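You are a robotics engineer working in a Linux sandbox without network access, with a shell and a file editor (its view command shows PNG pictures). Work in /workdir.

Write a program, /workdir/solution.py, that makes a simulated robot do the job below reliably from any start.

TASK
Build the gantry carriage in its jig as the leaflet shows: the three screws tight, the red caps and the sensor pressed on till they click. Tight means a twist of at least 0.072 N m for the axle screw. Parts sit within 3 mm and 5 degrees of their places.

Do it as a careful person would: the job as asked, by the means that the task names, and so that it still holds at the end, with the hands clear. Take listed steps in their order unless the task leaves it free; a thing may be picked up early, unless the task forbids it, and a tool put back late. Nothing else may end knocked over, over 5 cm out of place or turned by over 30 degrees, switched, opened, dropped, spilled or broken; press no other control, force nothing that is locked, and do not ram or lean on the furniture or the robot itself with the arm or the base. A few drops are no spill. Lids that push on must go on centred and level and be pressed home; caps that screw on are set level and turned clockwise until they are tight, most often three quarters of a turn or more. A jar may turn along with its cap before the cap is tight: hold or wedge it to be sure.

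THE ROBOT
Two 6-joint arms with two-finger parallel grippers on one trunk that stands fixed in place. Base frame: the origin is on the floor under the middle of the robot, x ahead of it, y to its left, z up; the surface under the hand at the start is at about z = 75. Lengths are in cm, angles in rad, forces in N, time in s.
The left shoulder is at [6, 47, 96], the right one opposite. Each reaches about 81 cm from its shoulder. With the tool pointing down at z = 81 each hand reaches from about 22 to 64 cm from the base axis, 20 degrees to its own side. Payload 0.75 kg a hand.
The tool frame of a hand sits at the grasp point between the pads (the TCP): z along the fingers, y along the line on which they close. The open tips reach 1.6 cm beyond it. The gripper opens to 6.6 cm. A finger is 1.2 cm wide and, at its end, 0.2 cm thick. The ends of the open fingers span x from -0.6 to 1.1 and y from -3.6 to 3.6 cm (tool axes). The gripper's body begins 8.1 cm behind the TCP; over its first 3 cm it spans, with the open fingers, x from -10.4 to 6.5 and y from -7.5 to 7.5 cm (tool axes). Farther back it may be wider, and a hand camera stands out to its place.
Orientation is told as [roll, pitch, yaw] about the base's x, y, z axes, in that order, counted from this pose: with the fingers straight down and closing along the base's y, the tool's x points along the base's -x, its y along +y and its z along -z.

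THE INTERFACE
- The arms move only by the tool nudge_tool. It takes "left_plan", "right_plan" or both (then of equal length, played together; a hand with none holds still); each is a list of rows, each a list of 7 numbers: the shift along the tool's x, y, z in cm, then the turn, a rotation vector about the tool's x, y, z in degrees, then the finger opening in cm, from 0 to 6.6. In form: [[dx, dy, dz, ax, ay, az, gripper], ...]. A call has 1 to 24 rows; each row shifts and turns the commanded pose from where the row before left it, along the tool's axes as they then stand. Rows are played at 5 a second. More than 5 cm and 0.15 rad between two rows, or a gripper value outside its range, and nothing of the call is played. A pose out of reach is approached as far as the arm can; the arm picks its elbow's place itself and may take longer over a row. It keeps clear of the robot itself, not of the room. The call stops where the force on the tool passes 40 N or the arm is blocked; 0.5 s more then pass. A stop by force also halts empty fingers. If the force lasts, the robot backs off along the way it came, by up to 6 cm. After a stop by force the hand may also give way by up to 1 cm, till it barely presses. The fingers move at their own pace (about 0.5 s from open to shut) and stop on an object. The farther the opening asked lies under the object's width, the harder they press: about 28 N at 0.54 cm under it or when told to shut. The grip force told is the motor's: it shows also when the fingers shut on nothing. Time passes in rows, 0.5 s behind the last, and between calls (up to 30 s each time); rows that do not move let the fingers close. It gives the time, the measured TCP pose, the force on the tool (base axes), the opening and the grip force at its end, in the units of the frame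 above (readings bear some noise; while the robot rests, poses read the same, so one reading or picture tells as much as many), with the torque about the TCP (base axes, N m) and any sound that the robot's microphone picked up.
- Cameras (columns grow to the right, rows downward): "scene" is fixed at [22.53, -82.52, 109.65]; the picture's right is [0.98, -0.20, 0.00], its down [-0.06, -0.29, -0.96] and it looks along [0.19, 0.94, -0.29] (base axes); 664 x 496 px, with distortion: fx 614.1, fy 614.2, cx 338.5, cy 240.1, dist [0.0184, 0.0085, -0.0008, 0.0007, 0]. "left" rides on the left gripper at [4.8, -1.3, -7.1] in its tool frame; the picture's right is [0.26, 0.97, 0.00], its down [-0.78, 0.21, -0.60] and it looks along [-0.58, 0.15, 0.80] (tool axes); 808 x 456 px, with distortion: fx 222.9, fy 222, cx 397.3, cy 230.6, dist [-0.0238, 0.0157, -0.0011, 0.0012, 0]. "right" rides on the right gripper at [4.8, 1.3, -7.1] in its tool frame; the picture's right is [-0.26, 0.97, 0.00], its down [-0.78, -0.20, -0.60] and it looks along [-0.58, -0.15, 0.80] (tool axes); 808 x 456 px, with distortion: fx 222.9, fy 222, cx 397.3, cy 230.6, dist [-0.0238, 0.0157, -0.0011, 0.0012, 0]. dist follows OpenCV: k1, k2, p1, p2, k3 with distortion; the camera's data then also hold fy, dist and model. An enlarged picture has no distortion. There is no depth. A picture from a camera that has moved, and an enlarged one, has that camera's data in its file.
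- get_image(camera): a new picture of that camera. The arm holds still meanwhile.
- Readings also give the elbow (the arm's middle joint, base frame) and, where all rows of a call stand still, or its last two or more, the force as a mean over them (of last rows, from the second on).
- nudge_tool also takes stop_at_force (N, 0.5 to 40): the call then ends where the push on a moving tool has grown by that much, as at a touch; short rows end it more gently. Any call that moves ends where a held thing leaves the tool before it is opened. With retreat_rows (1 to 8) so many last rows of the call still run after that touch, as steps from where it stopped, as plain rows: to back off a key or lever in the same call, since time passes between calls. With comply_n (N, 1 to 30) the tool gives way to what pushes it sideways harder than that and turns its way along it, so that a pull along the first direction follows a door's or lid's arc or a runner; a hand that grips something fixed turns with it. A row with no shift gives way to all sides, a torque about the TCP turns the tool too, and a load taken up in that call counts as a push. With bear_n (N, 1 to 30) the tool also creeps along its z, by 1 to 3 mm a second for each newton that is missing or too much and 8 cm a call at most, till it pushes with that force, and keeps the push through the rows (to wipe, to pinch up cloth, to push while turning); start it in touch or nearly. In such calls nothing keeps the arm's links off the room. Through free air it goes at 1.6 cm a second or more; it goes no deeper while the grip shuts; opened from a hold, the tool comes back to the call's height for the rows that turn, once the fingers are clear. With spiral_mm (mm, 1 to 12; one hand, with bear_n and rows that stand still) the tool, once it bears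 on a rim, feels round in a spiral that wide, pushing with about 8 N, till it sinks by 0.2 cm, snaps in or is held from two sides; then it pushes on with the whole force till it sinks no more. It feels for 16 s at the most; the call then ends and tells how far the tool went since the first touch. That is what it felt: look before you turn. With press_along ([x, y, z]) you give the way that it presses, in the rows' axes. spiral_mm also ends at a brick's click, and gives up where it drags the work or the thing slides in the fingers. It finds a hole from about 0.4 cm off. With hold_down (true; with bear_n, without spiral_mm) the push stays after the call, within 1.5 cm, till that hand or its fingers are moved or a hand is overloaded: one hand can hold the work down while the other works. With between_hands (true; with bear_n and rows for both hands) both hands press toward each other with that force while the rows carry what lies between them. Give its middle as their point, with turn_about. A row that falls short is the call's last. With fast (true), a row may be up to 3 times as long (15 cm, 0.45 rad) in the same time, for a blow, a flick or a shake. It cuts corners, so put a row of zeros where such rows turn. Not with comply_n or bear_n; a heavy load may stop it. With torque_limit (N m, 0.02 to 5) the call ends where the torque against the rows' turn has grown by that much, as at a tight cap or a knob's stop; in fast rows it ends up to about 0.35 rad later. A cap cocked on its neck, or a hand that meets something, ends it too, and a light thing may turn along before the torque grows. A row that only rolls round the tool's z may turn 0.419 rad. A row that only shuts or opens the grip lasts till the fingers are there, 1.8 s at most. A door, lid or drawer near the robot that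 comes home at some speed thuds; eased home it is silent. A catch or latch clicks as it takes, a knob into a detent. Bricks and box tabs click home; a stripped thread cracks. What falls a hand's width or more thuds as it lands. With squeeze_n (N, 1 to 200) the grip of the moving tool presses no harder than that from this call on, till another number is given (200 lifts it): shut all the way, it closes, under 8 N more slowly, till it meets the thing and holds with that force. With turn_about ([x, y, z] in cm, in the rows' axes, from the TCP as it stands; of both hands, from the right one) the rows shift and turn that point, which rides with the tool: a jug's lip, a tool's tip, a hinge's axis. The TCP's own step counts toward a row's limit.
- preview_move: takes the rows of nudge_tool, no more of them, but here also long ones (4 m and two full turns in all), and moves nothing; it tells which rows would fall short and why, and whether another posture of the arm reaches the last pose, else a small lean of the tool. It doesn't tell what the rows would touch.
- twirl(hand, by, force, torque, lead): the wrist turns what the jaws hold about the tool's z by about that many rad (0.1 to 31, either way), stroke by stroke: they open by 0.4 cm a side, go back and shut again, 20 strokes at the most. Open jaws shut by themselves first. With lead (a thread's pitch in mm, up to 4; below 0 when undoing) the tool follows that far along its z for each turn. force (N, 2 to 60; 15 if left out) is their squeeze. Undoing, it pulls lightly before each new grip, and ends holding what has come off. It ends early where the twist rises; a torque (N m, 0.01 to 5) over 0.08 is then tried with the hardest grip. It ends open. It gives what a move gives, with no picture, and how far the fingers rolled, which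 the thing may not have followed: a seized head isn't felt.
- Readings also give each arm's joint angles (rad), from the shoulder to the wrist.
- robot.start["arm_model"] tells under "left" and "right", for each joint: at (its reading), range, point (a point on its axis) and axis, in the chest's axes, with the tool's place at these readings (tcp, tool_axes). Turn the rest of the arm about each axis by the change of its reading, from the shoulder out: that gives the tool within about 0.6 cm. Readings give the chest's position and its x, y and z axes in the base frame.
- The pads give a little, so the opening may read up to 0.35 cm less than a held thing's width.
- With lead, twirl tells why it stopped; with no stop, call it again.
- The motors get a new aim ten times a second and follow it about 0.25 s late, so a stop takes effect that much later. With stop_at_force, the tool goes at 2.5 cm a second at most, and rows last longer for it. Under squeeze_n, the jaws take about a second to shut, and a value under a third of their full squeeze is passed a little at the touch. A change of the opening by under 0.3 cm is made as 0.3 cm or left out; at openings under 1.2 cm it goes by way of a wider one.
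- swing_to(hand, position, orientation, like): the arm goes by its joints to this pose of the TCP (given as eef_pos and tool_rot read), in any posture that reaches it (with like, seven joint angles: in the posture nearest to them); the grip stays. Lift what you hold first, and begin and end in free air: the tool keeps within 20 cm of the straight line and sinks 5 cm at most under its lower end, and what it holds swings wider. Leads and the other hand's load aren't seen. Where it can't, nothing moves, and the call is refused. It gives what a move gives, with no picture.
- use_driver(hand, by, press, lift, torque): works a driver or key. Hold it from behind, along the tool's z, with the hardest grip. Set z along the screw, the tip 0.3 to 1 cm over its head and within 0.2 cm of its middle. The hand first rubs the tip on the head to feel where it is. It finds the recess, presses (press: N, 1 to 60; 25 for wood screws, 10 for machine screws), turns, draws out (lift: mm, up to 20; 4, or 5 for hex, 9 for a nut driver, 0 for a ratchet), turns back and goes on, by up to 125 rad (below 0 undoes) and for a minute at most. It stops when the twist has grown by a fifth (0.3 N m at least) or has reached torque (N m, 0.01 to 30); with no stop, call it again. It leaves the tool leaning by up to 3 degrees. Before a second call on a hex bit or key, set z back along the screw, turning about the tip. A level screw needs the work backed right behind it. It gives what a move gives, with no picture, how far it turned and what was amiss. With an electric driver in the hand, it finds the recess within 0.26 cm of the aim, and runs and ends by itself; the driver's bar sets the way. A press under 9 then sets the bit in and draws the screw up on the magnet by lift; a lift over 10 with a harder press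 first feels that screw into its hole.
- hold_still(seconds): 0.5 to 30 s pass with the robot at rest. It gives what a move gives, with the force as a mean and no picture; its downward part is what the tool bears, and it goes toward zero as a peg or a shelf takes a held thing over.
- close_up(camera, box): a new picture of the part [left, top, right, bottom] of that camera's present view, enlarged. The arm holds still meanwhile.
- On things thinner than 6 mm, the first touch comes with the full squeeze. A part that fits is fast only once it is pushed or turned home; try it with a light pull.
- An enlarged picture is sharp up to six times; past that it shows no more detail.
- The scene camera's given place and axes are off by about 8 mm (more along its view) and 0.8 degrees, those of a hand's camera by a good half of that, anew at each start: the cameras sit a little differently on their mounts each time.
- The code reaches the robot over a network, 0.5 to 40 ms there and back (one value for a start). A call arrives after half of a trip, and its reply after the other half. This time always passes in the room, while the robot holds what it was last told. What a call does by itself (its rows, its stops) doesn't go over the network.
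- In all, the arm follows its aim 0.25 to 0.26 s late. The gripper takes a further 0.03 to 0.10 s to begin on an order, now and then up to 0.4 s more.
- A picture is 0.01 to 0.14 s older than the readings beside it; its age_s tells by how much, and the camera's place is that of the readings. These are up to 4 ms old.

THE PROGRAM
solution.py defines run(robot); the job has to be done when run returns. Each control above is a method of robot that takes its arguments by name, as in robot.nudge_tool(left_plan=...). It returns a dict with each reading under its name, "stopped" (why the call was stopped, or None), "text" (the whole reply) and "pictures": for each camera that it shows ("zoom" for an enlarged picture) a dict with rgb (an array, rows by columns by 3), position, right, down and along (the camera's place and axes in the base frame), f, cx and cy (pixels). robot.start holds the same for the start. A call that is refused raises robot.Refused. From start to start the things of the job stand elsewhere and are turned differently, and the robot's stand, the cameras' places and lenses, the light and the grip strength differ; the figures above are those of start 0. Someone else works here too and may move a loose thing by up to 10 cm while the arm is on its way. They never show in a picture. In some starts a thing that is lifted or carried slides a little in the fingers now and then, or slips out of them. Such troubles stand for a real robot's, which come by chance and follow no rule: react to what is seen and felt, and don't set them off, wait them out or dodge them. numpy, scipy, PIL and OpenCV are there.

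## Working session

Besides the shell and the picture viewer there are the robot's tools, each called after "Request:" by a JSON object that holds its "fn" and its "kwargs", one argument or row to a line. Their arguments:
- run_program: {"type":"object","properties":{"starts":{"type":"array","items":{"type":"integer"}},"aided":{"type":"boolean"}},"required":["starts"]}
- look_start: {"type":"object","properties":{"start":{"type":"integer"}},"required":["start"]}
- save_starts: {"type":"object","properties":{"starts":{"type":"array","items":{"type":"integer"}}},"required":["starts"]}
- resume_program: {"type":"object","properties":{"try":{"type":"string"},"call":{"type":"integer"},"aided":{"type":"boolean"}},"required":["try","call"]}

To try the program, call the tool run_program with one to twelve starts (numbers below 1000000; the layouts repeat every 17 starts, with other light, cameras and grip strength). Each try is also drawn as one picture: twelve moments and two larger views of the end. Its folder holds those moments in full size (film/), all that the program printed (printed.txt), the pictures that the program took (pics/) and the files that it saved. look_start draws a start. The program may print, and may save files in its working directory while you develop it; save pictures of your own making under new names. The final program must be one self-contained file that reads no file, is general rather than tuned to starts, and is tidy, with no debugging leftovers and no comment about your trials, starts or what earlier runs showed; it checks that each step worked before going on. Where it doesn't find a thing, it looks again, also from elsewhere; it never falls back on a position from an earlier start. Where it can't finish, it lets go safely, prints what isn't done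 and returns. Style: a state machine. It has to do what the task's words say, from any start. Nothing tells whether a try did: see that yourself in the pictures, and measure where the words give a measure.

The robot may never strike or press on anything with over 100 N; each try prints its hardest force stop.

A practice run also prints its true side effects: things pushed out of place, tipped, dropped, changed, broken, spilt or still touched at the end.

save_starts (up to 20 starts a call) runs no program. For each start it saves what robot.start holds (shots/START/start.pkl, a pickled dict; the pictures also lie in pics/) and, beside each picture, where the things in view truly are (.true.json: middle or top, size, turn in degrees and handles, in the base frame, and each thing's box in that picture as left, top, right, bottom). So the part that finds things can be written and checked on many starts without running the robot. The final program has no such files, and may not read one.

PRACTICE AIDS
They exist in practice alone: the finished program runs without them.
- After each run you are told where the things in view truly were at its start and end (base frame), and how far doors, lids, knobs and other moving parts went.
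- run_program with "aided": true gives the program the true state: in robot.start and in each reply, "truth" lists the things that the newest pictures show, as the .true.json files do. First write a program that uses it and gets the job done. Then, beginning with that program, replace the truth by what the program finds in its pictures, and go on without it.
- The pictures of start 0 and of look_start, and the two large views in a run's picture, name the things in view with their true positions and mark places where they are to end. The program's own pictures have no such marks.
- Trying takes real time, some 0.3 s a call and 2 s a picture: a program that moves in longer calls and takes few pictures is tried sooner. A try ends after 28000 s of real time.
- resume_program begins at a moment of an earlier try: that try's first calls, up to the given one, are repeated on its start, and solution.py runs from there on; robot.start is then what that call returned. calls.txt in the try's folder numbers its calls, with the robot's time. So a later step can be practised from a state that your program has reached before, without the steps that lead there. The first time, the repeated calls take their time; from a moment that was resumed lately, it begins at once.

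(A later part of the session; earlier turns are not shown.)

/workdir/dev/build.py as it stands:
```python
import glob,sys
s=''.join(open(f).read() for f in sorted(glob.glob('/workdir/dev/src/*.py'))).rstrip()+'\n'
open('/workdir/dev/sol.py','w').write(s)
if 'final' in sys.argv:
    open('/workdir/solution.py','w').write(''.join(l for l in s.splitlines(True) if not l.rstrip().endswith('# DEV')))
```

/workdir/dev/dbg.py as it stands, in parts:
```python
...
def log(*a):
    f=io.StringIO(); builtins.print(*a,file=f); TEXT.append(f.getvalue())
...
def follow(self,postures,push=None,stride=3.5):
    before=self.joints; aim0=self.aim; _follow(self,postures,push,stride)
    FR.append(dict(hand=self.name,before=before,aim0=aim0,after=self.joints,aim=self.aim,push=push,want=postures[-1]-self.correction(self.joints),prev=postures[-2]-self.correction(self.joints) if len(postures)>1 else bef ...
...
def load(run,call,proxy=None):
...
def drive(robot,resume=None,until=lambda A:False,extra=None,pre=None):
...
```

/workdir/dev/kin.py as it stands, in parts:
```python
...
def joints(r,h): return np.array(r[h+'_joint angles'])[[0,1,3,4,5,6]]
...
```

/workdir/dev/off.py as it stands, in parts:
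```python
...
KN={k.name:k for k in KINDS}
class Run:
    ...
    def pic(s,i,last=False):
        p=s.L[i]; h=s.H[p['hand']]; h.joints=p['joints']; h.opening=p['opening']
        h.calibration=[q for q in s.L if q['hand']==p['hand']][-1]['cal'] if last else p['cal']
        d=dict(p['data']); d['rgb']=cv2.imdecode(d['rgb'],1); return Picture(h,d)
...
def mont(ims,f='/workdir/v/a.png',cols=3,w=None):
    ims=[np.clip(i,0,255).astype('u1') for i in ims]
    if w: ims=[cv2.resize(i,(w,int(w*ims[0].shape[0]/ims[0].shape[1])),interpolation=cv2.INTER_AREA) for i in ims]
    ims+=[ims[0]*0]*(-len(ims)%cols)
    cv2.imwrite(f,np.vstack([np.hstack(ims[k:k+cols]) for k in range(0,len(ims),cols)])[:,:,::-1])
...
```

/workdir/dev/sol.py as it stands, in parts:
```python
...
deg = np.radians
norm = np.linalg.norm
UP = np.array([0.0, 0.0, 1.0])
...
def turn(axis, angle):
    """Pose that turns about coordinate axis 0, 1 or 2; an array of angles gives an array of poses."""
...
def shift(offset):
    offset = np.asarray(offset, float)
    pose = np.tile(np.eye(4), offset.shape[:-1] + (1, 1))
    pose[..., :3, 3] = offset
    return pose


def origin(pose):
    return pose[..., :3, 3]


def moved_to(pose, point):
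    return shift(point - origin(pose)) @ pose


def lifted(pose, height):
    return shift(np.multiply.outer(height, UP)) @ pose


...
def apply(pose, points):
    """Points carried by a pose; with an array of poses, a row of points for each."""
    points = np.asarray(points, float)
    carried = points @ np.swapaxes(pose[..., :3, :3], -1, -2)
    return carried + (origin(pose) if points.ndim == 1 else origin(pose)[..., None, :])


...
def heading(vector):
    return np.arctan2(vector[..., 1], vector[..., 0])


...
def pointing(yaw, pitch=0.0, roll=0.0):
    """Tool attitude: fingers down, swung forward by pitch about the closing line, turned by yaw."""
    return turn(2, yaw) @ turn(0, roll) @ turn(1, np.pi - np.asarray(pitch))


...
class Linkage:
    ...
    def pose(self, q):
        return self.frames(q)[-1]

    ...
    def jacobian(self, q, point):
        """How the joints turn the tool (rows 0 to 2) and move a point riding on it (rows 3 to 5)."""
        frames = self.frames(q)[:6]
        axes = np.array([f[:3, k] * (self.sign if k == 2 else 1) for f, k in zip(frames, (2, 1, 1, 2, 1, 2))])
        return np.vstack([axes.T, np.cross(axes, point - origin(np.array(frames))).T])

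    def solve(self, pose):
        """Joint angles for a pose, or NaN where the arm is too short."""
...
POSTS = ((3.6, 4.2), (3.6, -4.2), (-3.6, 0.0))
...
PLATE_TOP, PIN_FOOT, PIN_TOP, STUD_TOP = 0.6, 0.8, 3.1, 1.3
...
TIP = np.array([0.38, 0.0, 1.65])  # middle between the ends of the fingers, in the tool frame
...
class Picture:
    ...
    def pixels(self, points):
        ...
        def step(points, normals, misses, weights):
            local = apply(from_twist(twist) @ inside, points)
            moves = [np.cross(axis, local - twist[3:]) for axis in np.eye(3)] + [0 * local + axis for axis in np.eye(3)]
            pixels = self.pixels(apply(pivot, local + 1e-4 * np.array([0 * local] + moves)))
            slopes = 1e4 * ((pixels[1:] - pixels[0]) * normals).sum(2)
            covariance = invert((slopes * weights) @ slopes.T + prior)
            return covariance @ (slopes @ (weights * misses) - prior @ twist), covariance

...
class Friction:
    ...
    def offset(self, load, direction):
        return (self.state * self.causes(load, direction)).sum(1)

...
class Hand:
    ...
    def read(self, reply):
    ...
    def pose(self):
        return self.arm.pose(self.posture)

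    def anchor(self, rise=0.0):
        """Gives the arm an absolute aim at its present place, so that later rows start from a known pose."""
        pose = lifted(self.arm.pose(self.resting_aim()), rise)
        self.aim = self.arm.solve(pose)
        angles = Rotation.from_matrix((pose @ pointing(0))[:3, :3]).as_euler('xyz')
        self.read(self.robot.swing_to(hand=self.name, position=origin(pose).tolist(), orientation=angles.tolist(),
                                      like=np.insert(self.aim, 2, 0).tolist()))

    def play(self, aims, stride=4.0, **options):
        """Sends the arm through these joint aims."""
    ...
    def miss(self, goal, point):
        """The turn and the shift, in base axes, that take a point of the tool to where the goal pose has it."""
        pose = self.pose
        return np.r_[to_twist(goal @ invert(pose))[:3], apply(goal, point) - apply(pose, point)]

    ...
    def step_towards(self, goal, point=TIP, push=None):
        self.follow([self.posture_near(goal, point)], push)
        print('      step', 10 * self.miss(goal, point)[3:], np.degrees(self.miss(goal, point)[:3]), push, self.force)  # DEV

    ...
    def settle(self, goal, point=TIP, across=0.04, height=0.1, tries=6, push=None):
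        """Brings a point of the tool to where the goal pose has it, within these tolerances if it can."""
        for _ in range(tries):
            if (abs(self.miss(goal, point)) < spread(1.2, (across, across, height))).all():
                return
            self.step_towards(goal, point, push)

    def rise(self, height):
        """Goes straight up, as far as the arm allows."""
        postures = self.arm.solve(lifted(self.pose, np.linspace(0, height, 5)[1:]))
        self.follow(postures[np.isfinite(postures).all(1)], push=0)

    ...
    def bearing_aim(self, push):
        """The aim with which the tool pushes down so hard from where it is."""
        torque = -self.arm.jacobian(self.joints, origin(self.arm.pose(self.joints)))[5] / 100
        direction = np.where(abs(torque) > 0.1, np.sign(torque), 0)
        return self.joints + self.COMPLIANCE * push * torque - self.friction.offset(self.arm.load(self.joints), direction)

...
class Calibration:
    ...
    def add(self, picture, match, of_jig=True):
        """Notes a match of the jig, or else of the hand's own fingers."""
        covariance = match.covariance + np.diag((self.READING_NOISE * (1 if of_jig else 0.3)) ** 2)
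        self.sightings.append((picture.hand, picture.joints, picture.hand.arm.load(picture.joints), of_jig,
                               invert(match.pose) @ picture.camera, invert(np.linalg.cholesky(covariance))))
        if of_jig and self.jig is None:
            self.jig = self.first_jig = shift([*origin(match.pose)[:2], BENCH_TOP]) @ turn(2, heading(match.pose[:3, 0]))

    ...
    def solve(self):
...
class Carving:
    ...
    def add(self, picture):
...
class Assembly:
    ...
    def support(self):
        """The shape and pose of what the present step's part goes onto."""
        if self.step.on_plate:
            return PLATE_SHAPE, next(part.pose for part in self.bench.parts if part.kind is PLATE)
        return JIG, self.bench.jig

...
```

```bash
cd /workdir/dev; cat > bench.py <<'EOF'
# perception benchmark on survey runs
from off import *
import os
RUNS=[f'044_start{s}' for s in range(9)]+[f'045_start{s}' for s in range(9,17) if s!=11]
def truths(R):
    T={}
    for _,_,things in R.D['truth']:
        for t in things: T[(t['name'],tuple(np.round(t['centre'][:2])))]=t
    return list(T.values())
def compare(parts,T,verbose=True):
    out=[]; used=set()
    for t in T:
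        if t['name'] not in KN: continue
        c=np.array(t['centre'])
        d=[(norm((apply(p,KN[n].middle)-c)[:2]),i) for i,(n,p) in enumerate(parts) if n==t['name']]
        d,i=min(d,default=(99,0))
        if d>1: out.append(f"MISS {t['name']} {c[:2]}")
        else: used.add(i)
    for i,(n,p) in enumerate(parts):
        if i not in used:
            c=apply(p,KN[n].middle); near=min(T,key=lambda t:norm((np.array(t['centre'])-c)[:2]))
            out.append(f"FALSE {n} {c[:2].round(1)} near {near['name']} {norm((np.array(near['centre'])-c)[:2]):.1f}")
    return out
if __name__=='__main__':
  for run in sys.argv[1:] or RUNS:
    R=Run(run); T=truths(R); J=R.D['jig']
    d=[min(norm(apply(J,np.array([*p,5]))[:2]-[6,47*sd]) for sd in (1,-1)) for p in POSTS]
    print(run,len(T),'jig',origin(J)[:2].round(1),round(np.degrees(heading(J[:3,0]))),np.round(d,1),[ (t['centre'],t['tilt'],t['size']) for t in T if t['name']=='home sensor'])
    for l in compare(R.D['parts'],T): print('    ',l)
  print({t['name'] for t in T})
EOF
python3 bench.py
```

```text
044_start0 18 jig [39.5  0.8] 0 [56.  57.2 55. ] [([26.7, 7.2, 75.8], 90, [2.8, 1.6, 2.2])]
044_start1 17 jig [39.1 -4.1] 0 [59.5 53.3 52. ] []
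     MISS hexagon spacer [23.3 32. ]
     FALSE axle screw [45.3 35.5] near guide wheel 2.4
     FALSE axle screw [45.5 24.8] near guide wheel 2.1
     FALSE home sensor [ 37.  -16.4] near belt idler 6.7
044_start2 16 jig [39.2  0.9] 0 [55.8 57.2 54.8] []
     FALSE axle screw [41.1 33.7] near guide wheel 1.6
     FALSE axle screw [56.7 36.1] near hexagon spacer 1.0
     FALSE home sensor [57.7  1.8] near idler cap 5.3
     FALSE idler cap [ 33.3 -28.9] near axle screw 15.3
     FALSE axle screw [37.6 15.3] near hexagon spacer 1.4
     FALSE axle screw [43.6 10. ] near guide wheel 7.1
     FALSE axle screw [59.6 -2.4] near idler cap 1.0
044_start3 16 jig [44.3  5.9] 0 [55.8 61.7 53.8] []
     MISS guide wheel [61.3 -7.3]
     MISS idler cap [ 51.  -10.2]
     FALSE axle screw [60.9 27.4] near hexagon spacer 1.1
     FALSE idler cap [ 35.4 -21.5] near belt idler 6.0
     FALSE home sensor [ 33.1 -16.4] near axle screw 5.3
044_start4 16 jig [44.1  6.3] 1 [55.4 61.3 53.4] []
     FALSE home sensor [ 30.2 -11.2] near belt idler 6.8
     FALSE idler cap [ 37.4 -19.8] near axle screw 7.8
     FALSE belt idler [31.1 13.9] near belt idler 1.1
044_start5 16 jig [43.7 11.2] 0 [51.9 57.5 49.4] []
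     MISS round spacer [54.5  9.9]
     MISS round spacer [38.7 24. ]
     MISS hexagon spacer [54.7 28.6]
     MISS round spacer [33.  23.4]
     MISS round spacer [45.5 48.4]
     MISS hexagon spacer [60.6 11.1]
     MISS guide wheel [54.6 22.1]
     MISS guide wheel [54.6 41.7]
     MISS guide wheel [61.5 46.2]
     MISS tool plate [43.2 33.9]
     MISS axle screw [32.  13.7]
     MISS idler cap [27.2  7.5]
     FALSE idler cap [26.2  7.8] near idler cap 1.0
     FALSE idler cap [30.5  7.5] near idler cap 3.3
     FALSE axle screw [31. 14.] near axle screw 1.1
     FALSE round spacer [31.9 23.7] near round spacer 1.1
     FALSE round spacer [37.6 24.3] near round spacer 1.2
     FALSE round spacer [44.3 48.8] near round spacer 1.3
     FALSE round spacer [53.4 10.5] near round spacer 1.3
     FALSE guide wheel [53.5 22.6] near guide wheel 1.2
     FALSE hexagon spacer [53.7 29. ] near hexagon spacer 1.1
     FALSE guide wheel [53.4 42.2] near guide wheel 1.2
     FALSE hexagon spacer [59.6 11.5] near hexagon spacer 1.1
     FALSE guide wheel [60.4 46.7] near guide wheel 1.2
     FALSE home sensor [58.2  1.9] near round spacer 8.8
     FALSE tool plate [42.1 34.3] near tool plate 1.1
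044_start6 16 jig [44.6 -4.2] 0 [63.2 57.2 55.4] []
     FALSE hexagon spacer [49.9 36.7] near hexagon spacer 0.8
     FALSE idler cap [ 27.2 -11.3] near round spacer 4.9
     FALSE axle screw [ 27.5 -10. ] near round spacer 3.9
     FALSE axle screw [53.3  6.8] near round spacer 1.0
     FALSE home sensor [ 31.7 -16.3] near round spacer 7.8
044_start7 17 jig [39.2  0.9] 0 [55.8 57.1 54.8] []
     FALSE home sensor [52.8 -0.3] near hexagon spacer 6.3
044_start8 16 jig [45.  -5.1] -1 [62.7 56.8 54.9] []
     MISS round spacer [43.1 35.2]
     MISS hexagon spacer [35.4  6.4]
     MISS round spacer [60.3 -3.8]
     MISS round spacer [ 64.5 -14.8]
     MISS hexagon spacer [ 59.3 -10.9]
     MISS guide wheel [44.8  9.9]
     MISS guide wheel [52.5 18.8]
     MISS guide wheel [54.9  5.8]
     MISS tool plate [38.1 24.1]
     MISS idler cap [ 57.3 -14.8]
     FALSE tool plate [39.1 23.5] near tool plate 1.2
     FALSE round spacer [44.4 34.5] near round spacer 1.5
     FALSE guide wheel [53.6 18. ] near guide wheel 1.4
     FALSE hexagon spacer [36.1  5.6] near hexagon spacer 1.1
     FALSE guide wheel [45.6  9.1] near guide wheel 1.1
     FALSE guide wheel [55.5  4.7] near guide wheel 1.3
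     FALSE axle screw [52.8 16.2] near guide wheel 2.6
     FALSE round spacer [60.9 -4.9] near round spacer 1.3
     FALSE idler cap [ 26.5 -25.7] near belt idler 13.7
     FALSE hexagon spacer [ 59.5 -12.1] near hexagon spacer 1.2
     FALSE idler cap [ 57.6 -15.9] near idler cap 1.1
     FALSE round spacer [ 64.8 -15.9] near round spacer 1.2
     FALSE axle screw [ 42.4 -21.9] near belt idler 2.0
045_start9 16 jig [39.4 -8.9] 0 [56.2 50.2 48.4] []
     FALSE idler cap [21.8 -2.7] near round spacer 8.6
     FALSE axle screw [26.8 -7.8] near round spacer 1.7
     FALSE home sensor [ 25.  -16.1] near round spacer 6.9
045_start10 16 jig [39.4 -9.3] 0 [55.9 49.9 48. ] []
     MISS belt idler [ 58. -33.]
     FALSE home sensor [ 31.5 -23.4] near round spacer 4.1
     FALSE idler cap [ 52.5 -17.9] near round spacer 7.0
045_start12 16 jig [39.8 -4.3] 0 [60.  53.7 52.3] []
     FALSE home sensor [ 32.7 -42. ] near belt idler 9.9
     FALSE idler cap [ 31.9 -27.4] near belt idler 5.0
045_start13 16 jig [44.6 -4.7] 0 [62.8 56.8 54.9] []
     MISS guide wheel [39.2 35.4]
     FALSE round spacer [39.9 34.9] near guide wheel 0.8
     FALSE axle screw [57.7 19.9] near guide wheel 1.6
     FALSE axle screw [36.8 29.3] near round spacer 0.4
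     FALSE axle screw [26.5 10. ] near tool plate 7.1
     FALSE idler cap [30.9 -5.8] near round spacer 6.6
     FALSE axle screw [43.5 15.1] near guide wheel 1.7
     FALSE axle screw [43.9 13.6] near guide wheel 2.1
     FALSE axle screw [65.8 27.9] near hexagon spacer 0.2
     FALSE home sensor [ 42.1 -18.6] near axle screw 10.6
045_start14 16 jig [39.5  0.9] 0 [56.  57.3 54.9] []
     MISS idler cap [ 21.3 -32.1]
     FALSE axle screw [32.3  7.6] near guide wheel 4.1
     FALSE idler cap [ 23.4 -22.3] near axle screw 8.7
045_start15 17 jig [39.2 -4. ] 1 [59.5 53.6 52.2] []
045_start16 16 jig [44.7  5.8] 0 [56.2 62.1 54.2] []
     FALSE axle screw [45.1 19.6] near guide wheel 2.0
     FALSE idler cap [43.5 -6. ] near axle screw 14.4
     FALSE home sensor [ 42.4 -15.8] near axle screw 10.9
{'belt idler', 'guide wheel', 'axle screw', 'hexagon spacer', 'round spacer', 'idler cap', 'tool plate'}
```

```bash
cd /workdir; python3 dev/build.py; cat > solution.py <<'EOF'
import sys; sys.path.insert(0,'/workdir/dev')
from dbg import *
def exp(A):
    LIMIT[0]=1800
    hole = A.step.place[:3, 3] + PLATE_TOP * UP
    A.part = min((part for part in A.bench.parts if part.fitted), key=lambda part: norm(part.middle - apply(A.support[1], hole)))
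    plate=A.support[1]@shift([0.074,-0.083,-0.088]); hole=apply(plate,hole)
    h=A.hands[0]; h.grip=1.6; h.anchor()
    def T():
        t=h.robot.get_image(camera='left')['truth']; t=t['things'] if isinstance(t,dict) else t
        return [x['yaw'] for x in t if x['name']=='axle screw' and x['centre'][2]>79][0]
    def att(lean,roll): return pointing(heading(hole-h.arm.shoulder),deg(lean))@turn(2,roll)
    def roll(n,a,P=None,**o):
        if P is not None: o['turn_about']=list(P)
        h.read(h.robot.nudge_tool(left_plan=n*[[0,0,0,0,0,np.degrees(a),h.grip]],**o)); return h.reply['stopped']
    def press(push,P,a,opening):
        g=moved_to(a,hole+0.48*UP)@shift(-P); h.rise(max(h.miss(g,P)[5]+1.0,0.1)); h.grip=opening
        h.follow([h.arm.solve(lifted(g,0.8))],0); h.settle(lifted(g,0.2),P,across=0.05,height=0.1,tries=8,push=0)
        h.step_towards(lifted(g,-0.05),P,push=2); h.play([h.bearing_aim(push)]); return g
    def loosen(y):
        if y<66:
            P=np.array([0.2,0,1.65]); press(22,P,att(0,h.arm.sign*h.joints[5]*0.95+0.0 if h.arm.sign*h.joints[5]>-2 else -2.3),0.0); roll(4,-deg(74-y)/4,P); h.anchor(0.7)
    V=[('back .5',10.5,2.4,0.5,(-0.03,0),None),('back shut',10.5,2.4,0,(-0.03,0),None),('back .5 y+',10.5,2.4,0.5,(-0.03,0.12),None),
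       ('back .5 x+',10.5,2.4,0.5,(0.12,0),None),('back .5 x-',10.5,2.4,0.5,(-0.18,0),None),('vert .5',0,2.4,0.5,(0.1,0),None),
       ('side shut',10.5,1.25,0,(0.2,0),1),('front .5',10.5,-0.3,0.5,(0.8,0),1)]
    for name,lean,r,op,xy,ta in V:
        P=np.array([*xy,1.65]); g=press(20,P,att(lean,r),op); y0=T(); m0=h.miss(g,P)[3:]@h.pose[:3,:3]; q0=h.joints[5]
        s=roll(15,0.04,P if ta else None,torque_limit=0.09); tw=h.twist; m1=h.miss(g,P)[3:]@h.pose[:3,:3]; dq=np.degrees(h.arm.sign*(h.joints[5]-q0)); y=T()
        log(name,h.opening,'yaw',y0,y,'rolled %.0f'%dq,'twist %.2f'%tw,10*m0,10*m1,s and s[:70]); h.anchor(0.7); loosen(y)
def run(robot): drive(robot,('034_start0',556,609),until=lambda A:True,extra=exp)
EOF
```

```text
(no output)
```

Request:
{"fn": "resume_program", "kwargs": {
  "try": "034_start0",
  "call": 609,
  "aided": true
}}

```text
start 0: the program ran to its end; ended at 734 s after 44 calls; force stops 0; side effects: gc screw2 is still touched; picture: runs/046_start0/film.png
truly, at the start (base frame, cm): round spacer middle [55.0, -5.9, 75.5], turned -25.0 degrees; round spacer middle [23.6, 1.4, 75.5], turned 62.0 degrees; hexagon spacer middle [45.6, 23.1, 75.5], turned 127.0 degrees; round spacer middle [52.0, 10.8, 75.5], turned 9.0 degrees; round spacer middle [37.6, 21.7, 75.5], turned -128.0 degrees; hexagon spacer middle [37.7, 13.6, 75.5], turned -111.0 degrees; guide wheel middle [56.5, -0.2, 75.5], turned 72.0 degrees; guide wheel middle [54.5, 32.7, 75.5], turned 161.0 degrees; guide wheel middle [34.5, 42.1, 75.5], turned 52.0 degrees; tool plate middle [28.4, 22.1, 76.6], turned -91.0 degrees; belt idler middle [32.5, -26.4, 75.7], turned -123.0 degrees; belt idler middle [36.9, -11.9, 75.7], turned 161.0 degrees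; axle screw middle [49.8, -12.3, 75.3], turned -17.0 degrees; axle screw middle [31.9, -10.8, 75.3], turned 104.0 degrees; axle screw middle [27.5, -23.8, 75.3], turned -41.0 degrees; idler cap middle [46.5, 17.0, 75.5], turned 5.0 degrees
truly, at the end (base frame, cm): round spacer middle [43.1, -3.4, 79.0], turned -27.0 degrees; round spacer middle [43.1, -3.3, 76.9], turned -84.0 degrees; hexagon spacer middle [35.8, 0.9, 76.9], turned 30.0 degrees; guide wheel middle [35.9, 0.9, 77.9], turned -7.0 degrees; guide wheel middle [43.1, -3.3, 77.9], turned -114.0 degrees; guide wheel middle [43.1, 5.1, 77.9], turned 128.0 degrees; tool plate middle [39.5, 0.9, 81.0], turned -90.0 degrees; belt idler middle [32.5, -26.4, 75.7], turned -123.0 degrees; belt idler middle [36.9, -11.9, 75.7], turned 161.0 degrees; axle screw middle [49.8, -12.3, 75.3], turned -17.0 degrees; axle screw middle [43.1, 5.1, 79.8], turned 71.0 degrees; axle screw middle [27.5, -23.8, 75.3], turned -41.0 degrees; idler cap middle [46.5, 17.0, 75.5], turned 5.0 degrees; idler cap middle [35.0, -35.3, 75.5], turned 151.0 degrees; home sensor middle [26.7, 7.2, 75.8], turned -54.0 degrees; axle plate middle [39.5, 0.9, 77.7], turned -90.0 degrees
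truly, parts that move: electric cross screwdriver shaft turns from 0 (shut) to 360 (open) degrees: -0 at the start, -0 to -0 on the way, -0 at the end
left 6 TAKE_STANCE calls 653 cpu 1 wall 90 | ew' and x['centre'][2]>79][0]
           ~~~~~~~~~~~~~~~~~~~~~~~~~~~~~~~~~~~~~~~~~~~~~~~~~~~~~~~~~~~~~~~~~~~~~~^^^
IndexError: list index out of range
```

```bash
cd /workdir; dev/lg 046_start0 | grep -v '!!' | tail -20
```

```text
EXTRA call 609
back .5 0.58 yaw 79.0 53.0 rolled 33 twist 0.21 [-0.09 0.59 -0.55] [ 0.61 -0.28 -0.92] None
 ~~~~~^^^
 File "solution.py", line 27, in exp
 P=np.array([*xy,1.65]); g=press(20,P,att(lean,r),op); y0=T(); m0=h.miss(g,P)[3:]@h.pose[:3,:3]; q0=h.joints[5]
 ~^^
 File "solution.py", line 11, in T
 return [x['yaw'] for x in t if x['name']=='axle screw' and x['centre'][2]>79][0]
 ~~~~~~~~~~~~~~~~~~~~~~~~~~~~~~~~~~~~~~~~~~~~~~~~~~~~~~~~~~~~~~~~~~~~~~^^^
IndexError: list index out of range
```

```bash
cd /workdir; python3 - <<'EOF'
s=open('solution.py').read()
a=s.index("    def T():"); b=s.index("    def att(")
s=s[:a]+'''    def T():
        for c in ('scene','left'):
            t=h.robot.get_image(camera=c)['truth']; t=t['things'] if isinstance(t,dict) else t
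            for x in t:
                if x['name']=='axle screw' and x['centre'][2]>79: return x['yaw']
        return np.nan
'''+s[b:]
s=s.replace("y=T()\n        log(name","h.anchor(0.9); y=T()\n        log(name").replace("h.anchor(0.7); loosen(y)","loosen(y)")
s=s.replace("P=np.array([*xy,1.65]); g=press(20,P,att(lean,r),op); y0=T();","y0=T(); P=np.array([*xy,1.65]); g=press(20,P,att(lean,r),op);")
s=s.replace("roll(15,0.04,","roll(18,0.04,").replace("10.5,2.4,","10.5,2.28,").replace("0,2.4,0.5","0,2.28,0.5").replace("deg(74-y)","deg(72-y)")
open('solution.py','w').write(s)
EOF
```

```text
(no output)
```

Request:
{"fn": "resume_program", "kwargs": {
  "try": "034_start0",
  "call": 609,
  "aided": true
}}

```text
start 0: the program ran to its end; ended at 921 s after 217 calls; force stops 0; side effects: none; picture: runs/047_start0/film.png
truly, at the start (base frame, cm): round spacer middle [55.0, -5.9, 75.5], turned -25.0 degrees; round spacer middle [23.6, 1.4, 75.5], turned 62.0 degrees; hexagon spacer middle [45.6, 23.1, 75.5], turned 127.0 degrees; round spacer middle [52.0, 10.8, 75.5], turned 9.0 degrees; round spacer middle [37.6, 21.7, 75.5], turned -128.0 degrees; hexagon spacer middle [37.7, 13.6, 75.5], turned -111.0 degrees; guide wheel middle [56.5, -0.2, 75.5], turned 72.0 degrees; guide wheel middle [54.5, 32.7, 75.5], turned 161.0 degrees; guide wheel middle [34.5, 42.1, 75.5], turned 52.0 degrees; tool plate middle [28.4, 22.1, 76.6], turned -91.0 degrees; belt idler middle [32.5, -26.4, 75.7], turned -123.0 degrees; belt idler middle [36.9, -11.9, 75.7], turned 161.0 degrees; axle screw middle [49.8, -12.3, 75.3], turned -17.0 degrees; axle screw middle [31.9, -10.8, 75.3], turned 104.0 degrees; axle screw middle [27.5, -23.8, 75.3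], turned -41.0 degrees; idler cap middle [46.5, 17.0, 75.5], turned 5.0 degrees
truly, at the end (base frame, cm): round spacer middle [43.2, -3.1, 79.6], turned -23.0 degrees; round spacer middle [43.4, -3.1, 77.5], turned -80.0 degrees; hexagon spacer middle [36.0, 0.8, 77.1], turned 32.0 degrees; guide wheel middle [35.9, 0.8, 78.1], turned -5.0 degrees; guide wheel middle [43.3, -3.1, 78.5], turned -110.0 degrees; guide wheel middle [42.9, 5.3, 78.6], turned 132.0 degrees; tool plate middle [39.4, 0.9, 81.5], turned -88.0 degrees; belt idler middle [32.5, -26.4, 75.7], turned -123.0 degrees; belt idler middle [36.9, -11.9, 75.7], turned 161.0 degrees; axle screw middle [49.8, -12.3, 75.3], turned -17.0 degrees; axle screw middle [42.9, 5.3, 80.5], turned 39.0 degrees; axle screw middle [27.5, -23.8, 75.3], turned -41.0 degrees; idler cap middle [46.5, 17.0, 75.5], turned 5.0 degrees; idler cap middle [35.0, -35.3, 75.5], turned 151.0 degrees; home sensor middle [26.7, 7.2, 75.8], turned -54.0 degrees; axle plate middle [39.6, 0.9, 78.1], turned -88.0 degrees
left 6 TAKE_STANCE calls 826 cpu 2 wall 950 | step [ 0.04  1.59 -6.63] [ 0.2   0.45 -0.4 ] 2 [-5.7  6.6  8.3]
```

```bash
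cd /workdir; dev/lg 047_start0 | grep -v '!!' | tail -20
```

```text
EXTRA call 609
back .5 0.58 yaw 79.0 61.0 rolled 41 twist 0.08 [ 0.98 -0.55 -0.96] [ 1.73 -2.91 -0.91] None
back shut 0.0 yaw 72.0 42.0 rolled 40 twist 0.21 [ 0.57 0.96 -1.26] [ 0.02 0.15 -2.89] None
back .5 y+ 0.6 yaw 44.0 43.0 rolled 41 twist 0.19 [-1.45 -2.28 6.34] [ 1.51 -5.07 4.5 ] None
back .5 x+ 0.58 yaw 71.0 51.0 rolled 41 twist 0.03 [-1. -2.81 5.85] [-0.39 -2.88 4.38] None
back .5 x- 0.6 yaw 74.0 70.0 rolled 40 twist 0.17 [-2.53 -3.63 2.29] [-2.21 -3.29 1.91] None
vert .5 0.6 yaw 70.0 38.0 rolled 40 twist 0.21 [-0.22 0.47 6.24] [ 0.9 -1.23 5.91] None
side shut 0.0 yaw 38.0 39.0 rolled 41 twist 0.17 [ 0.74 -3.1 2.65] [-0.24 -3.72 1.6 ] None
front .5 0.62 yaw 39.0 39.0 rolled 40 twist 0.16 [ 1.58 -0.98 2.52] [2.95 2.87 1.81] None
```

```bash
cd /workdir; sed -n '/^back .5 0.58/,/^back .5 y+/p' runs/047_start0/log.txt | cut -c1-140; sed -n '640,690p' runs/047_start0/calls.txt | tr '\n' ';'
```

```text
back .5 0.58 yaw 79.0 61.0 rolled 41 twist 0.08 [ 0.98 -0.55 -0.96] [ 1.73 -2.91 -0.91] None
      step [-0.18 -0.2   0.1 ] [-0.35 -0.06  0.03] 0 [-7.4  7.8  0.8]
      step [-0.29  0.23 -2.31] [-0.27 -0.04  0.03] 2 [-0.9  1.3  1.7]
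      step [ 0.05  0.68 -3.88] [ 0.35  0.4  -0.26] 0 [ 4.  -4.3  1.3]
      step [-0.13  0.07 -1.27] [ 0.24  0.29 -0.05] 0 [-2.6  2.8  2.2]
      step [ 1.13  1.46 -1.  ] [ 0.6   0.02 -0.12] 0 [ 4.8 -5.4 -0.5]
      step [ 0.71 -0.77  0.15] [ 0.08  0.17 -0.01] 0 [ 0.6  0.4 -0.3]
      step [ 0.27 -0.37 -0.16] [ 0.13  0.28 -0.29] 0 [-2.9  3.8 -1.6]
      step [ 0.7  -0.27  0.24] [ 0.08  0.11 -0.07] 2 [-2.8  3.7  2.7]
back shut 0.0 yaw 72.0 42.0 rolled 40 twist 0.21 [ 0.57  0.96 -1.26] [ 0.02  0.15 -2.89] None
      step [-1.62  0.59 -4.23] [0.04 0.04 0.01] 0 [-7.7 10.6  3.3]
      step [-1.6   0.63 -4.24] [ 0.19 -0.04 -0.1 ] 0 [ 6.2 -6.2  4.6]
      step [-1.59  0.75 -4.25] [ 0.29 -0.09 -0.1 ] 0 [ 6.3 -6.4  5. ]
      step [-1.59  0.85 -4.25] [ 0.29 -0.09 -0.1 ] 0 [ 5.9 -5.8  3.9]
      step [-1.62  0.87 -4.15] [ 0.35  0.01 -0.11] 0 [ 6.7 -7.5  4.6]
      step [-1.71  1.   -4.16] [ 0.45 -0.04 -0.11] 0 [ 6.4 -7.7  2.9]
      step [-1.59  1.01 -4.19] [ 0.85 -0.12  0.17] 0 [ 7.8 -7.7  3.9]
      step [-1.68  1.01 -4.17] [ 0.58  0.21 -0.35] 0 [ 6.2 -6.2  3.4]
      step [-1.38  1.01 -6.66] [ 0.47 -0.12  0.01] 2 [-5.7  7.4  7.6]
      step [-0.87  1.48 -5.2 ] [0.75 0.43 0.01] 0 [ 4.5 -4.4  4.9]
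      step [-0.82  1.21 -5.16] [ 0.47  0.24 -0.24] 0 [-5.4  5.9  4.2]
      step [-0.91  1.19 -5.15] [ 0.36  0.24 -0.14] 0 [-6.   6.8  5.4]
      step [-0.91  1.19 -5.15] [ 0.36  0.24 -0.14] 0 [-5.   5.4  6. ]
      step [-0.91  1.19 -5.15] [ 0.36  0.24 -0.14] 0 [-5.9   5.92  5.47]
      step [-0.91  1.29 -5.15] [ 0.36  0.24 -0.14] 0 [-5.65  5.97  5.75]
      step [-0.9   1.29 -5.15] [ 0.36  0.24 -0.02] 0 [-3.2  3.4  5. ]
      step [-0.83  1.13 -5.21] [ 0.09 -0.01 -0.05] 0 [-4.5  5.8  4.5]
      step [-0.87  1.32 -7.64] [0.96 0.85 0.26] 2 [ 3.4 -4.2  8.2]
back .5 y+ 0.6 yaw 44.0 43.0 rolled 41 twist 0.19 [-1.45 -2.28  6.34] [ 1.51 -5.07  4.5 ] None
640 726.4 s nudge_tool;641 727.1 s nudge_tool;642 727.9 s nudge_tool;643 728.8 s nudge_tool;644 736.1 s nudge_tool;645 736.9 s swing_to;646 737.0 s get_image;647 738.3 s nudge_tool;648 739.4 s nudge_tool;649 740.1 s nudge_tool;650 740.8 s nudge_tool;651 741.6 s nudge_tool;652 742.3 s nudge_tool;653 743.0 s nudge_tool;654 743.7 s nudge_tool;655 744.5 s nudge_tool;656 745.2 s nudge_tool;657 745.9 s nudge_tool;658 746.6 s nudge_tool;659 747.9 s nudge_tool;660 748.7 s swing_to;661 748.8 s get_image;662 750.1 s nudge_tool;663 751.2 s nudge_tool;664 752.1 s nudge_tool;665 752.9 s nudge_tool;666 753.6 s nudge_tool;667 754.3 s nudge_tool;668 755.0 s nudge_tool;669 755.7 s nudge_tool;670 756.5 s nudge_tool;671 757.2 s nudge_tool;672 758.1 s nudge_tool;673 758.8 s nudge_tool;674 765.0 s nudge_tool;675 765.8 s swing_to;676 765.8 s get_image;677 767.2 s nudge_tool;678 768.3 s nudge_tool;679 769.2 s nudge_tool;680 769.9 s nudge_tool;681 770.6 s nudge_tool;682 771.4 s nudge_tool;683 772.1 s nudge_tool;684 772.8 s nudge_tool;685 773.5 s nudge_tool;686 774.2 s nudge_tool;687 775.0 s nudge_tool;688 775.7 s nudge_tool;689 777.0 s nudge_tool;690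 777.8 s swing_to;
```

View /workdir/runs/047_start0/film.png

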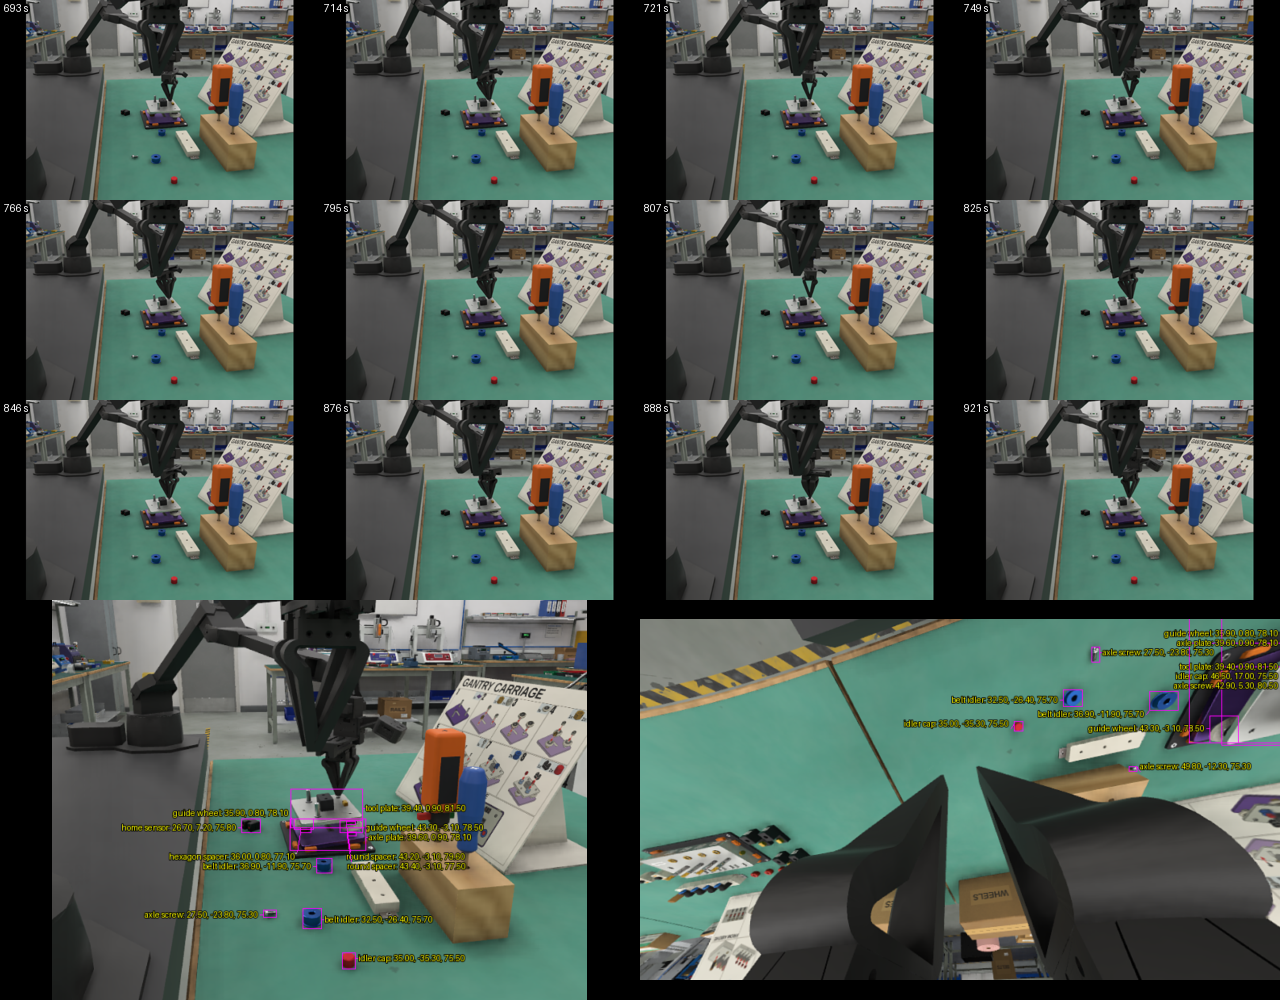

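```bash
cd /workdir; cat > solution.py <<'EOF'
import sys; sys.path.insert(0,'/workdir/dev')
from dbg import *
def exp(A):
    LIMIT[0]=1800
    hole = A.step.place[:3, 3] + PLATE_TOP * UP
    A.part = min((part for part in A.bench.parts if part.fitted), key=lambda part: norm(part.middle - apply(A.support[1], hole)))
    plate=A.support[1]@shift([0.074,-0.083,-0.088]); hole=apply(plate,hole)
    h=A.hands[0]; h.grip=1.6; h.anchor()
    def T():
        for c in ('scene','left'):
            t=h.robot.get_image(camera=c)['truth']; t=t['things'] if isinstance(t,dict) else t
            for x in t:
                if x['name']=='axle screw' and x['centre'][2]>79:
                    assert x['centre'][2]<80.05,'lifted'
                    return x['yaw']
        return np.nan
    def att(lean,roll): return pointing(heading(hole-h.arm.shoulder),deg(lean))@turn(2,roll)
    def roll(n,a,P=None,**o):
        if P is not None: o['turn_about']=list(P)
        h.read(h.robot.nudge_tool(left_plan=n*[[0,0,0,0,0,np.degrees(a),h.grip]],**o)); return h.reply['stopped']
    def aim(f):
        torque=f@h.arm.jacobian(h.joints,apply(h.arm.pose(h.joints),TIP))[3:]/100
        return h.joints+h.COMPLIANCE*torque-h.friction.offset(h.arm.load(h.joints),np.where(abs(torque)>0.3,np.sign(torque),0))
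    def press(push,P,a,opening,k=0):
        g=moved_to(a,hole+0.48*UP)@shift(-P); h.rise(max(h.miss(g,P)[5]+1.0,0.1)); h.grip=opening
        h.follow([h.arm.solve(lifted(g,0.8))],0); h.settle(lifted(g,0.2),P,across=0.05,height=0.1,tries=8,push=0)
        h.step_towards(lifted(g,-0.05),P,push=2); h.play([aim(push*((1-k)*-UP+k*g[:3,2]))]); return g
    def off(): h.anchor(); h.anchor(0.9)
    def loosen(y):
        if y<57:
            P=np.array([0.1,0,1.65]); press(23,P,att(0,max(h.arm.sign*h.joints[5]*0.95,-2.3)),0.5); roll(3,-deg(66-y)/3); off()
    V=[('back',10.5,2.5,0.5,(0.1,0),None,0),('front6',10.5,-0.25,0.5,(0.6,0),1,0.5),('front2',10.5,-0.25,0.5,(0.2,0),None,1)]*2+[('back.7',10.5,2.5,0.65,(0.1,0),None,0.5),('front2.7',10.5,-0.25,0.65,(0.2,0),None,1),('side',10.5,1.3,0,(0.2,0),None,0)]
    V=sorted(V,key=lambda v:-v[2]); V=V[:3]+V[4:]+V[3:4]
    y0=79
    P=np.array([0.1,0,1.65]); press(15,P,att(0,2.3),0.5); roll(3,deg(20)/3); off()
    for name,lean,r,op,xy,ta,k in V:
        y0=T(); P=np.array([*xy,1.65]); g=press(23,P,att(lean,r),op,k); m0=h.miss(g,P)[3:]@h.pose[:3,:3]; q0=h.joints[5]
        s=roll(13,0.04,P if ta else None,torque_limit=0.07); tw=h.twist; m1=h.miss(g,P)[3:]@h.pose[:3,:3]; dq=np.degrees(h.arm.sign*(h.joints[5]-q0)); w=h.opening; off(); y=T()
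        log(name,w,'yaw',y0,y,'rolled %.0f'%dq,'twist %.2f'%tw,10*m0,10*m1,s and s[:40]); loosen(y)
def run(robot): drive(robot,('034_start0',556,609),until=lambda A:True,extra=exp)
EOF
cd dev; python3 - <<'EOF'
from off import *
import re
for f in sorted(glob.glob('/workdir/runs/04[45]*/')):
    print(f[-12:],os.listdir(f)[:0] if 0 else '',end='')
R=Run('042_start0'); I=[i for i,p in enumerate(R.L) if any(n=='axle screw' for n,_,_ in p['fits'])]
mont([R.pic(i).data['rgb'][:,176:632] for i in I[:3]],cols=3,w=400)
EOF
```

```text
/044_start0/ /044_start1/ /044_start2/ /044_start3/ /044_start4/ /044_start5/ /044_start6/ /044_start7/ /044_start8/ 045_start10/ 045_start11/ 045_start12/ 045_start13/ 045_start14/ 045_start15/ 045_start16/ /045_start9/ 
```

Request:
{"fn": "resume_program", "kwargs": {
  "try": "034_start0",
  "call": 609,
  "aided": true
}}

```text
start 0: the program ran to its end; ended at 926 s after 238 calls; force stops 0; side effects: none; picture: runs/048_start0/film.png
truly, at the start (base frame, cm): round spacer middle [55.0, -5.9, 75.5], turned -25.0 degrees; round spacer middle [23.6, 1.4, 75.5], turned 62.0 degrees; hexagon spacer middle [45.6, 23.1, 75.5], turned 127.0 degrees; round spacer middle [52.0, 10.8, 75.5], turned 9.0 degrees; round spacer middle [37.6, 21.7, 75.5], turned -128.0 degrees; hexagon spacer middle [37.7, 13.6, 75.5], turned -111.0 degrees; guide wheel middle [56.5, -0.2, 75.5], turned 72.0 degrees; guide wheel middle [54.5, 32.7, 75.5], turned 161.0 degrees; guide wheel middle [34.5, 42.1, 75.5], turned 52.0 degrees; tool plate middle [28.4, 22.1, 76.6], turned -91.0 degrees; belt idler middle [32.5, -26.4, 75.7], turned -123.0 degrees; belt idler middle [36.9, -11.9, 75.7], turned 161.0 degrees; axle screw middle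 [49.8, -12.3, 75.3], turned -17.0 degrees; axle screw middle [31.9, -10.8, 75.3], turned 104.0 degrees; axle screw middle [27.5, -23.8, 75.3], turned -41.0 degrees; idler cap middle [46.5, 17.0, 75.5], turned 5.0 degrees
truly, at the end (base frame, cm): round spacer middle [43.1, -3.5, 79.0], turned -27.0 degrees; round spacer middle [43.1, -3.4, 76.9], turned -84.0 degrees; hexagon spacer middle [35.9, 0.8, 76.9], turned 30.0 degrees; guide wheel middle [35.9, 0.8, 77.9], turned -8.0 degrees; guide wheel middle [43.1, -3.4, 77.9], turned -114.0 degrees; guide wheel middle [43.1, 5.0, 77.9], turned 127.0 degrees; tool plate middle [39.5, 0.8, 81.1], turned -91.0 degrees; belt idler middle [32.5, -26.4, 75.7], turned -123.0 degrees; belt idler middle [36.9, -11.9, 75.7], turned 161.0 degrees; axle screw middle [49.8, -12.3, 75.3], turned -17.0 degrees; axle screw middle [43.1, 5.0, 79.8], turned 65.0 degrees; axle screw middle [27.5, -23.8, 75.3], turned -41.0 degrees; idler cap middle [46.5, 17.0, 75.5], turned 5.0 degrees; idler cap middle [35.0, -35.3, 75.5], turned 151.0 degrees; home sensor middle [26.7, 7.2, 75.8], turned -54.0 degrees; axle plate middle [39.5, 0.8, 77.7], turned -90.0 degrees
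left 6 TAKE_STANCE calls 847 cpu 2 wall 572 | step [1.31 0.32 0.27] [-0.09 -0.42 -0.2 ] 2 [ 4.9 -5.8  1.3]
```

```bash
cd /workdir; dev/lg 048_start0 | grep -v '!!' | tail -20
```

```text
EXTRA call 609
back 0.58 yaw 60.0 53.0 rolled 7 twist -0.16 [ 0.15 0.87 -0.39] [ 0.64 0.05 -0.4 ] stopped in row 4 (left hand): the torque
back 0.56 yaw 66.0 58.0 rolled 29 twist 0.18 [-0.66 -0.51 -0.76] [ 0.64 -2.32 -1.2 ] None
back.7 0.67 yaw 58.0 48.0 rolled 29 twist 0.19 [ 0.89 2.03 -0.61] [ 0.8 1.18 -0.74] None
front6 0.58 yaw 66.0 48.0 rolled 29 twist 0.21 [-0.11 -0.49 -0.71] [ 0.37 0.24 -0.72] None
front2 0.58 yaw 65.0 53.0 rolled 12 twist -0.08 [-0.84 -0.06 -0.33] [-0.71 0.27 -0.46] stopped in row 7 (left hand): the torque
front6 0.59 yaw 66.0 46.0 rolled 19 twist -0.07 [-0.56 0.22 -0.44] [-0.37 0.79 -0.5 ] stopped in row 11 (left hand): the torqu
front2 0.58 yaw 65.0 44.0 rolled 24 twist -0.03 [-0.22 -0.06 -0.41] [-0.38 0.52 -0.71] stopped in row 12 (left hand): the torqu
front2.7 0.58 yaw 66.0 46.0 rolled 22 twist -0.06 [ 0.94 0.91 -0.34] [ 0.89 1.09 -0.28] stopped in row 11 (left hand): the torqu
side 0.0 yaw 65.0 49.0 rolled 29 twist 0.18 [-1.06 0.83 -0.92] [-0.37 0.68 -0.84] None
```

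View /workdir/v/a.png

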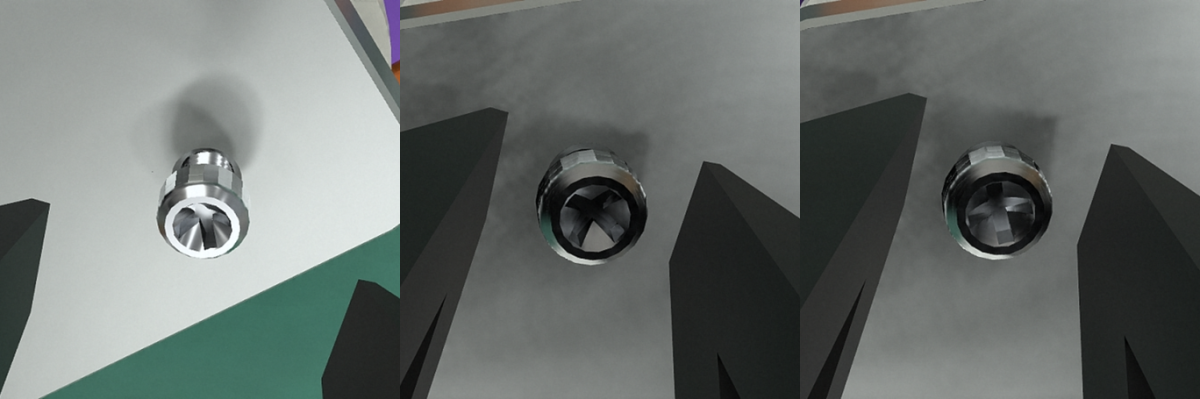

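```bash
cd /workdir; grep -h '!!' runs/*/log.txt | sed 's/^ *!! [0-9]* //' | sed 's/[0-9.]\+/N/g' | sort | uniq -c | sort -rn | cut -c1-330 | head; grep -h -i "grip" runs/044_start*/calls.txt | head -2; python3 - <<'EOF'
import pickle
st=pickle.load(open('/workdir/shots/0/start.pkl','rb')); print(st.keys()); print(st['text'][:300])
EOF
```

```text
     11 stopped in row N (left hand): the held thing left the tool; the commanded pose is now the measured one []
      8 stopped in row N (left hand): the torque grew by the amount asked; the commanded pose is now the measured one []
      4 the arm has no room for the strokes []
      3 stopped in row N (left hand): it sank and bears again, or is held from two sides; the commanded pose is now the measured one []
      2 the twist at the wrist rose to the torque asked for []
      1 stopped in row N (left hand): the force on the tool passed its limit at N N (the readings are from after the stop); the commanded pose is now the measured one []
      1 stopped (left hand): the held thing left the tool; the commanded pose is now the measured one []
dict_keys(['stopped', 'text', 'time_s', 'left_eef_pos', 'left_tool_rot', 'left_contact_force', 'left_ft_torque', 'left_width', 'left_grip_force', 'left_joint angles', 'left_elbow', 'right_eef_pos', 'right_tool_rot', 'right_contact_force', 'right_ft_torque', 'right_width', 'right_grip_force', 'right_joint angles', 'right_elbow', 'chest position', 'chest axes', 'pictures', 'arm_model'])
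time_s: 0.0
left_eef_pos: [32.88, 13.03, 101.99]
left_tool_rot: [0.017, 0.012, -0.004]
left_contact_force: [-0.5, 0.3, -0.4]
left_ft_torque: [0.03, -0.01, 0.03]
left_width: 6.6
left_grip_force: 0.1
left_joint angles: [0.901, 0.272, 0.0, 1.344, 0.0, 1.546, 0.897]
left_elbow: [14.62, 36.21, 123.29]
ri
```

```bash
cd /workdir/dev; cat > u2.py <<'EOF'
from bench import *
# false screws: show the zoom that made them
ims=[]; tr=[]
for run in RUNS:
    R=Run(run); T=truths(R); S=[np.array(t['centre']) for t in T if t['name']=='axle screw']
    for i,p in enumerate(R.L):
        for n,pose,sc in p['fits']:
            if n=='axle screw' and sc>0.5:
                c=apply(pose,SCREW.middle); ok=min(norm((c-s)[:2]) for s in S)<1.6
                P=R.pic(i); u=P.pixels(c).round().astype(int); r=int(2.0*P.focal[0]/norm(c-origin(P.camera)))
                im=cv2.resize(cv2.getRectSubPix(P.data['rgb'],(2*r,2*r),tuple(map(float,u))),(130,130))
                cv2.putText(im,f'{run[9:]} {sc:.2f}',(2,14),0,.5,(255,255,0),1); (tr if ok else ims).append(im)
print(len(ims),len(tr))
ims+=[ims[0]*0]*(-len(ims)%12)
mont(ims+tr[:48],cols=12)
EOF
python3 u2.py
```

```text
35 50
```

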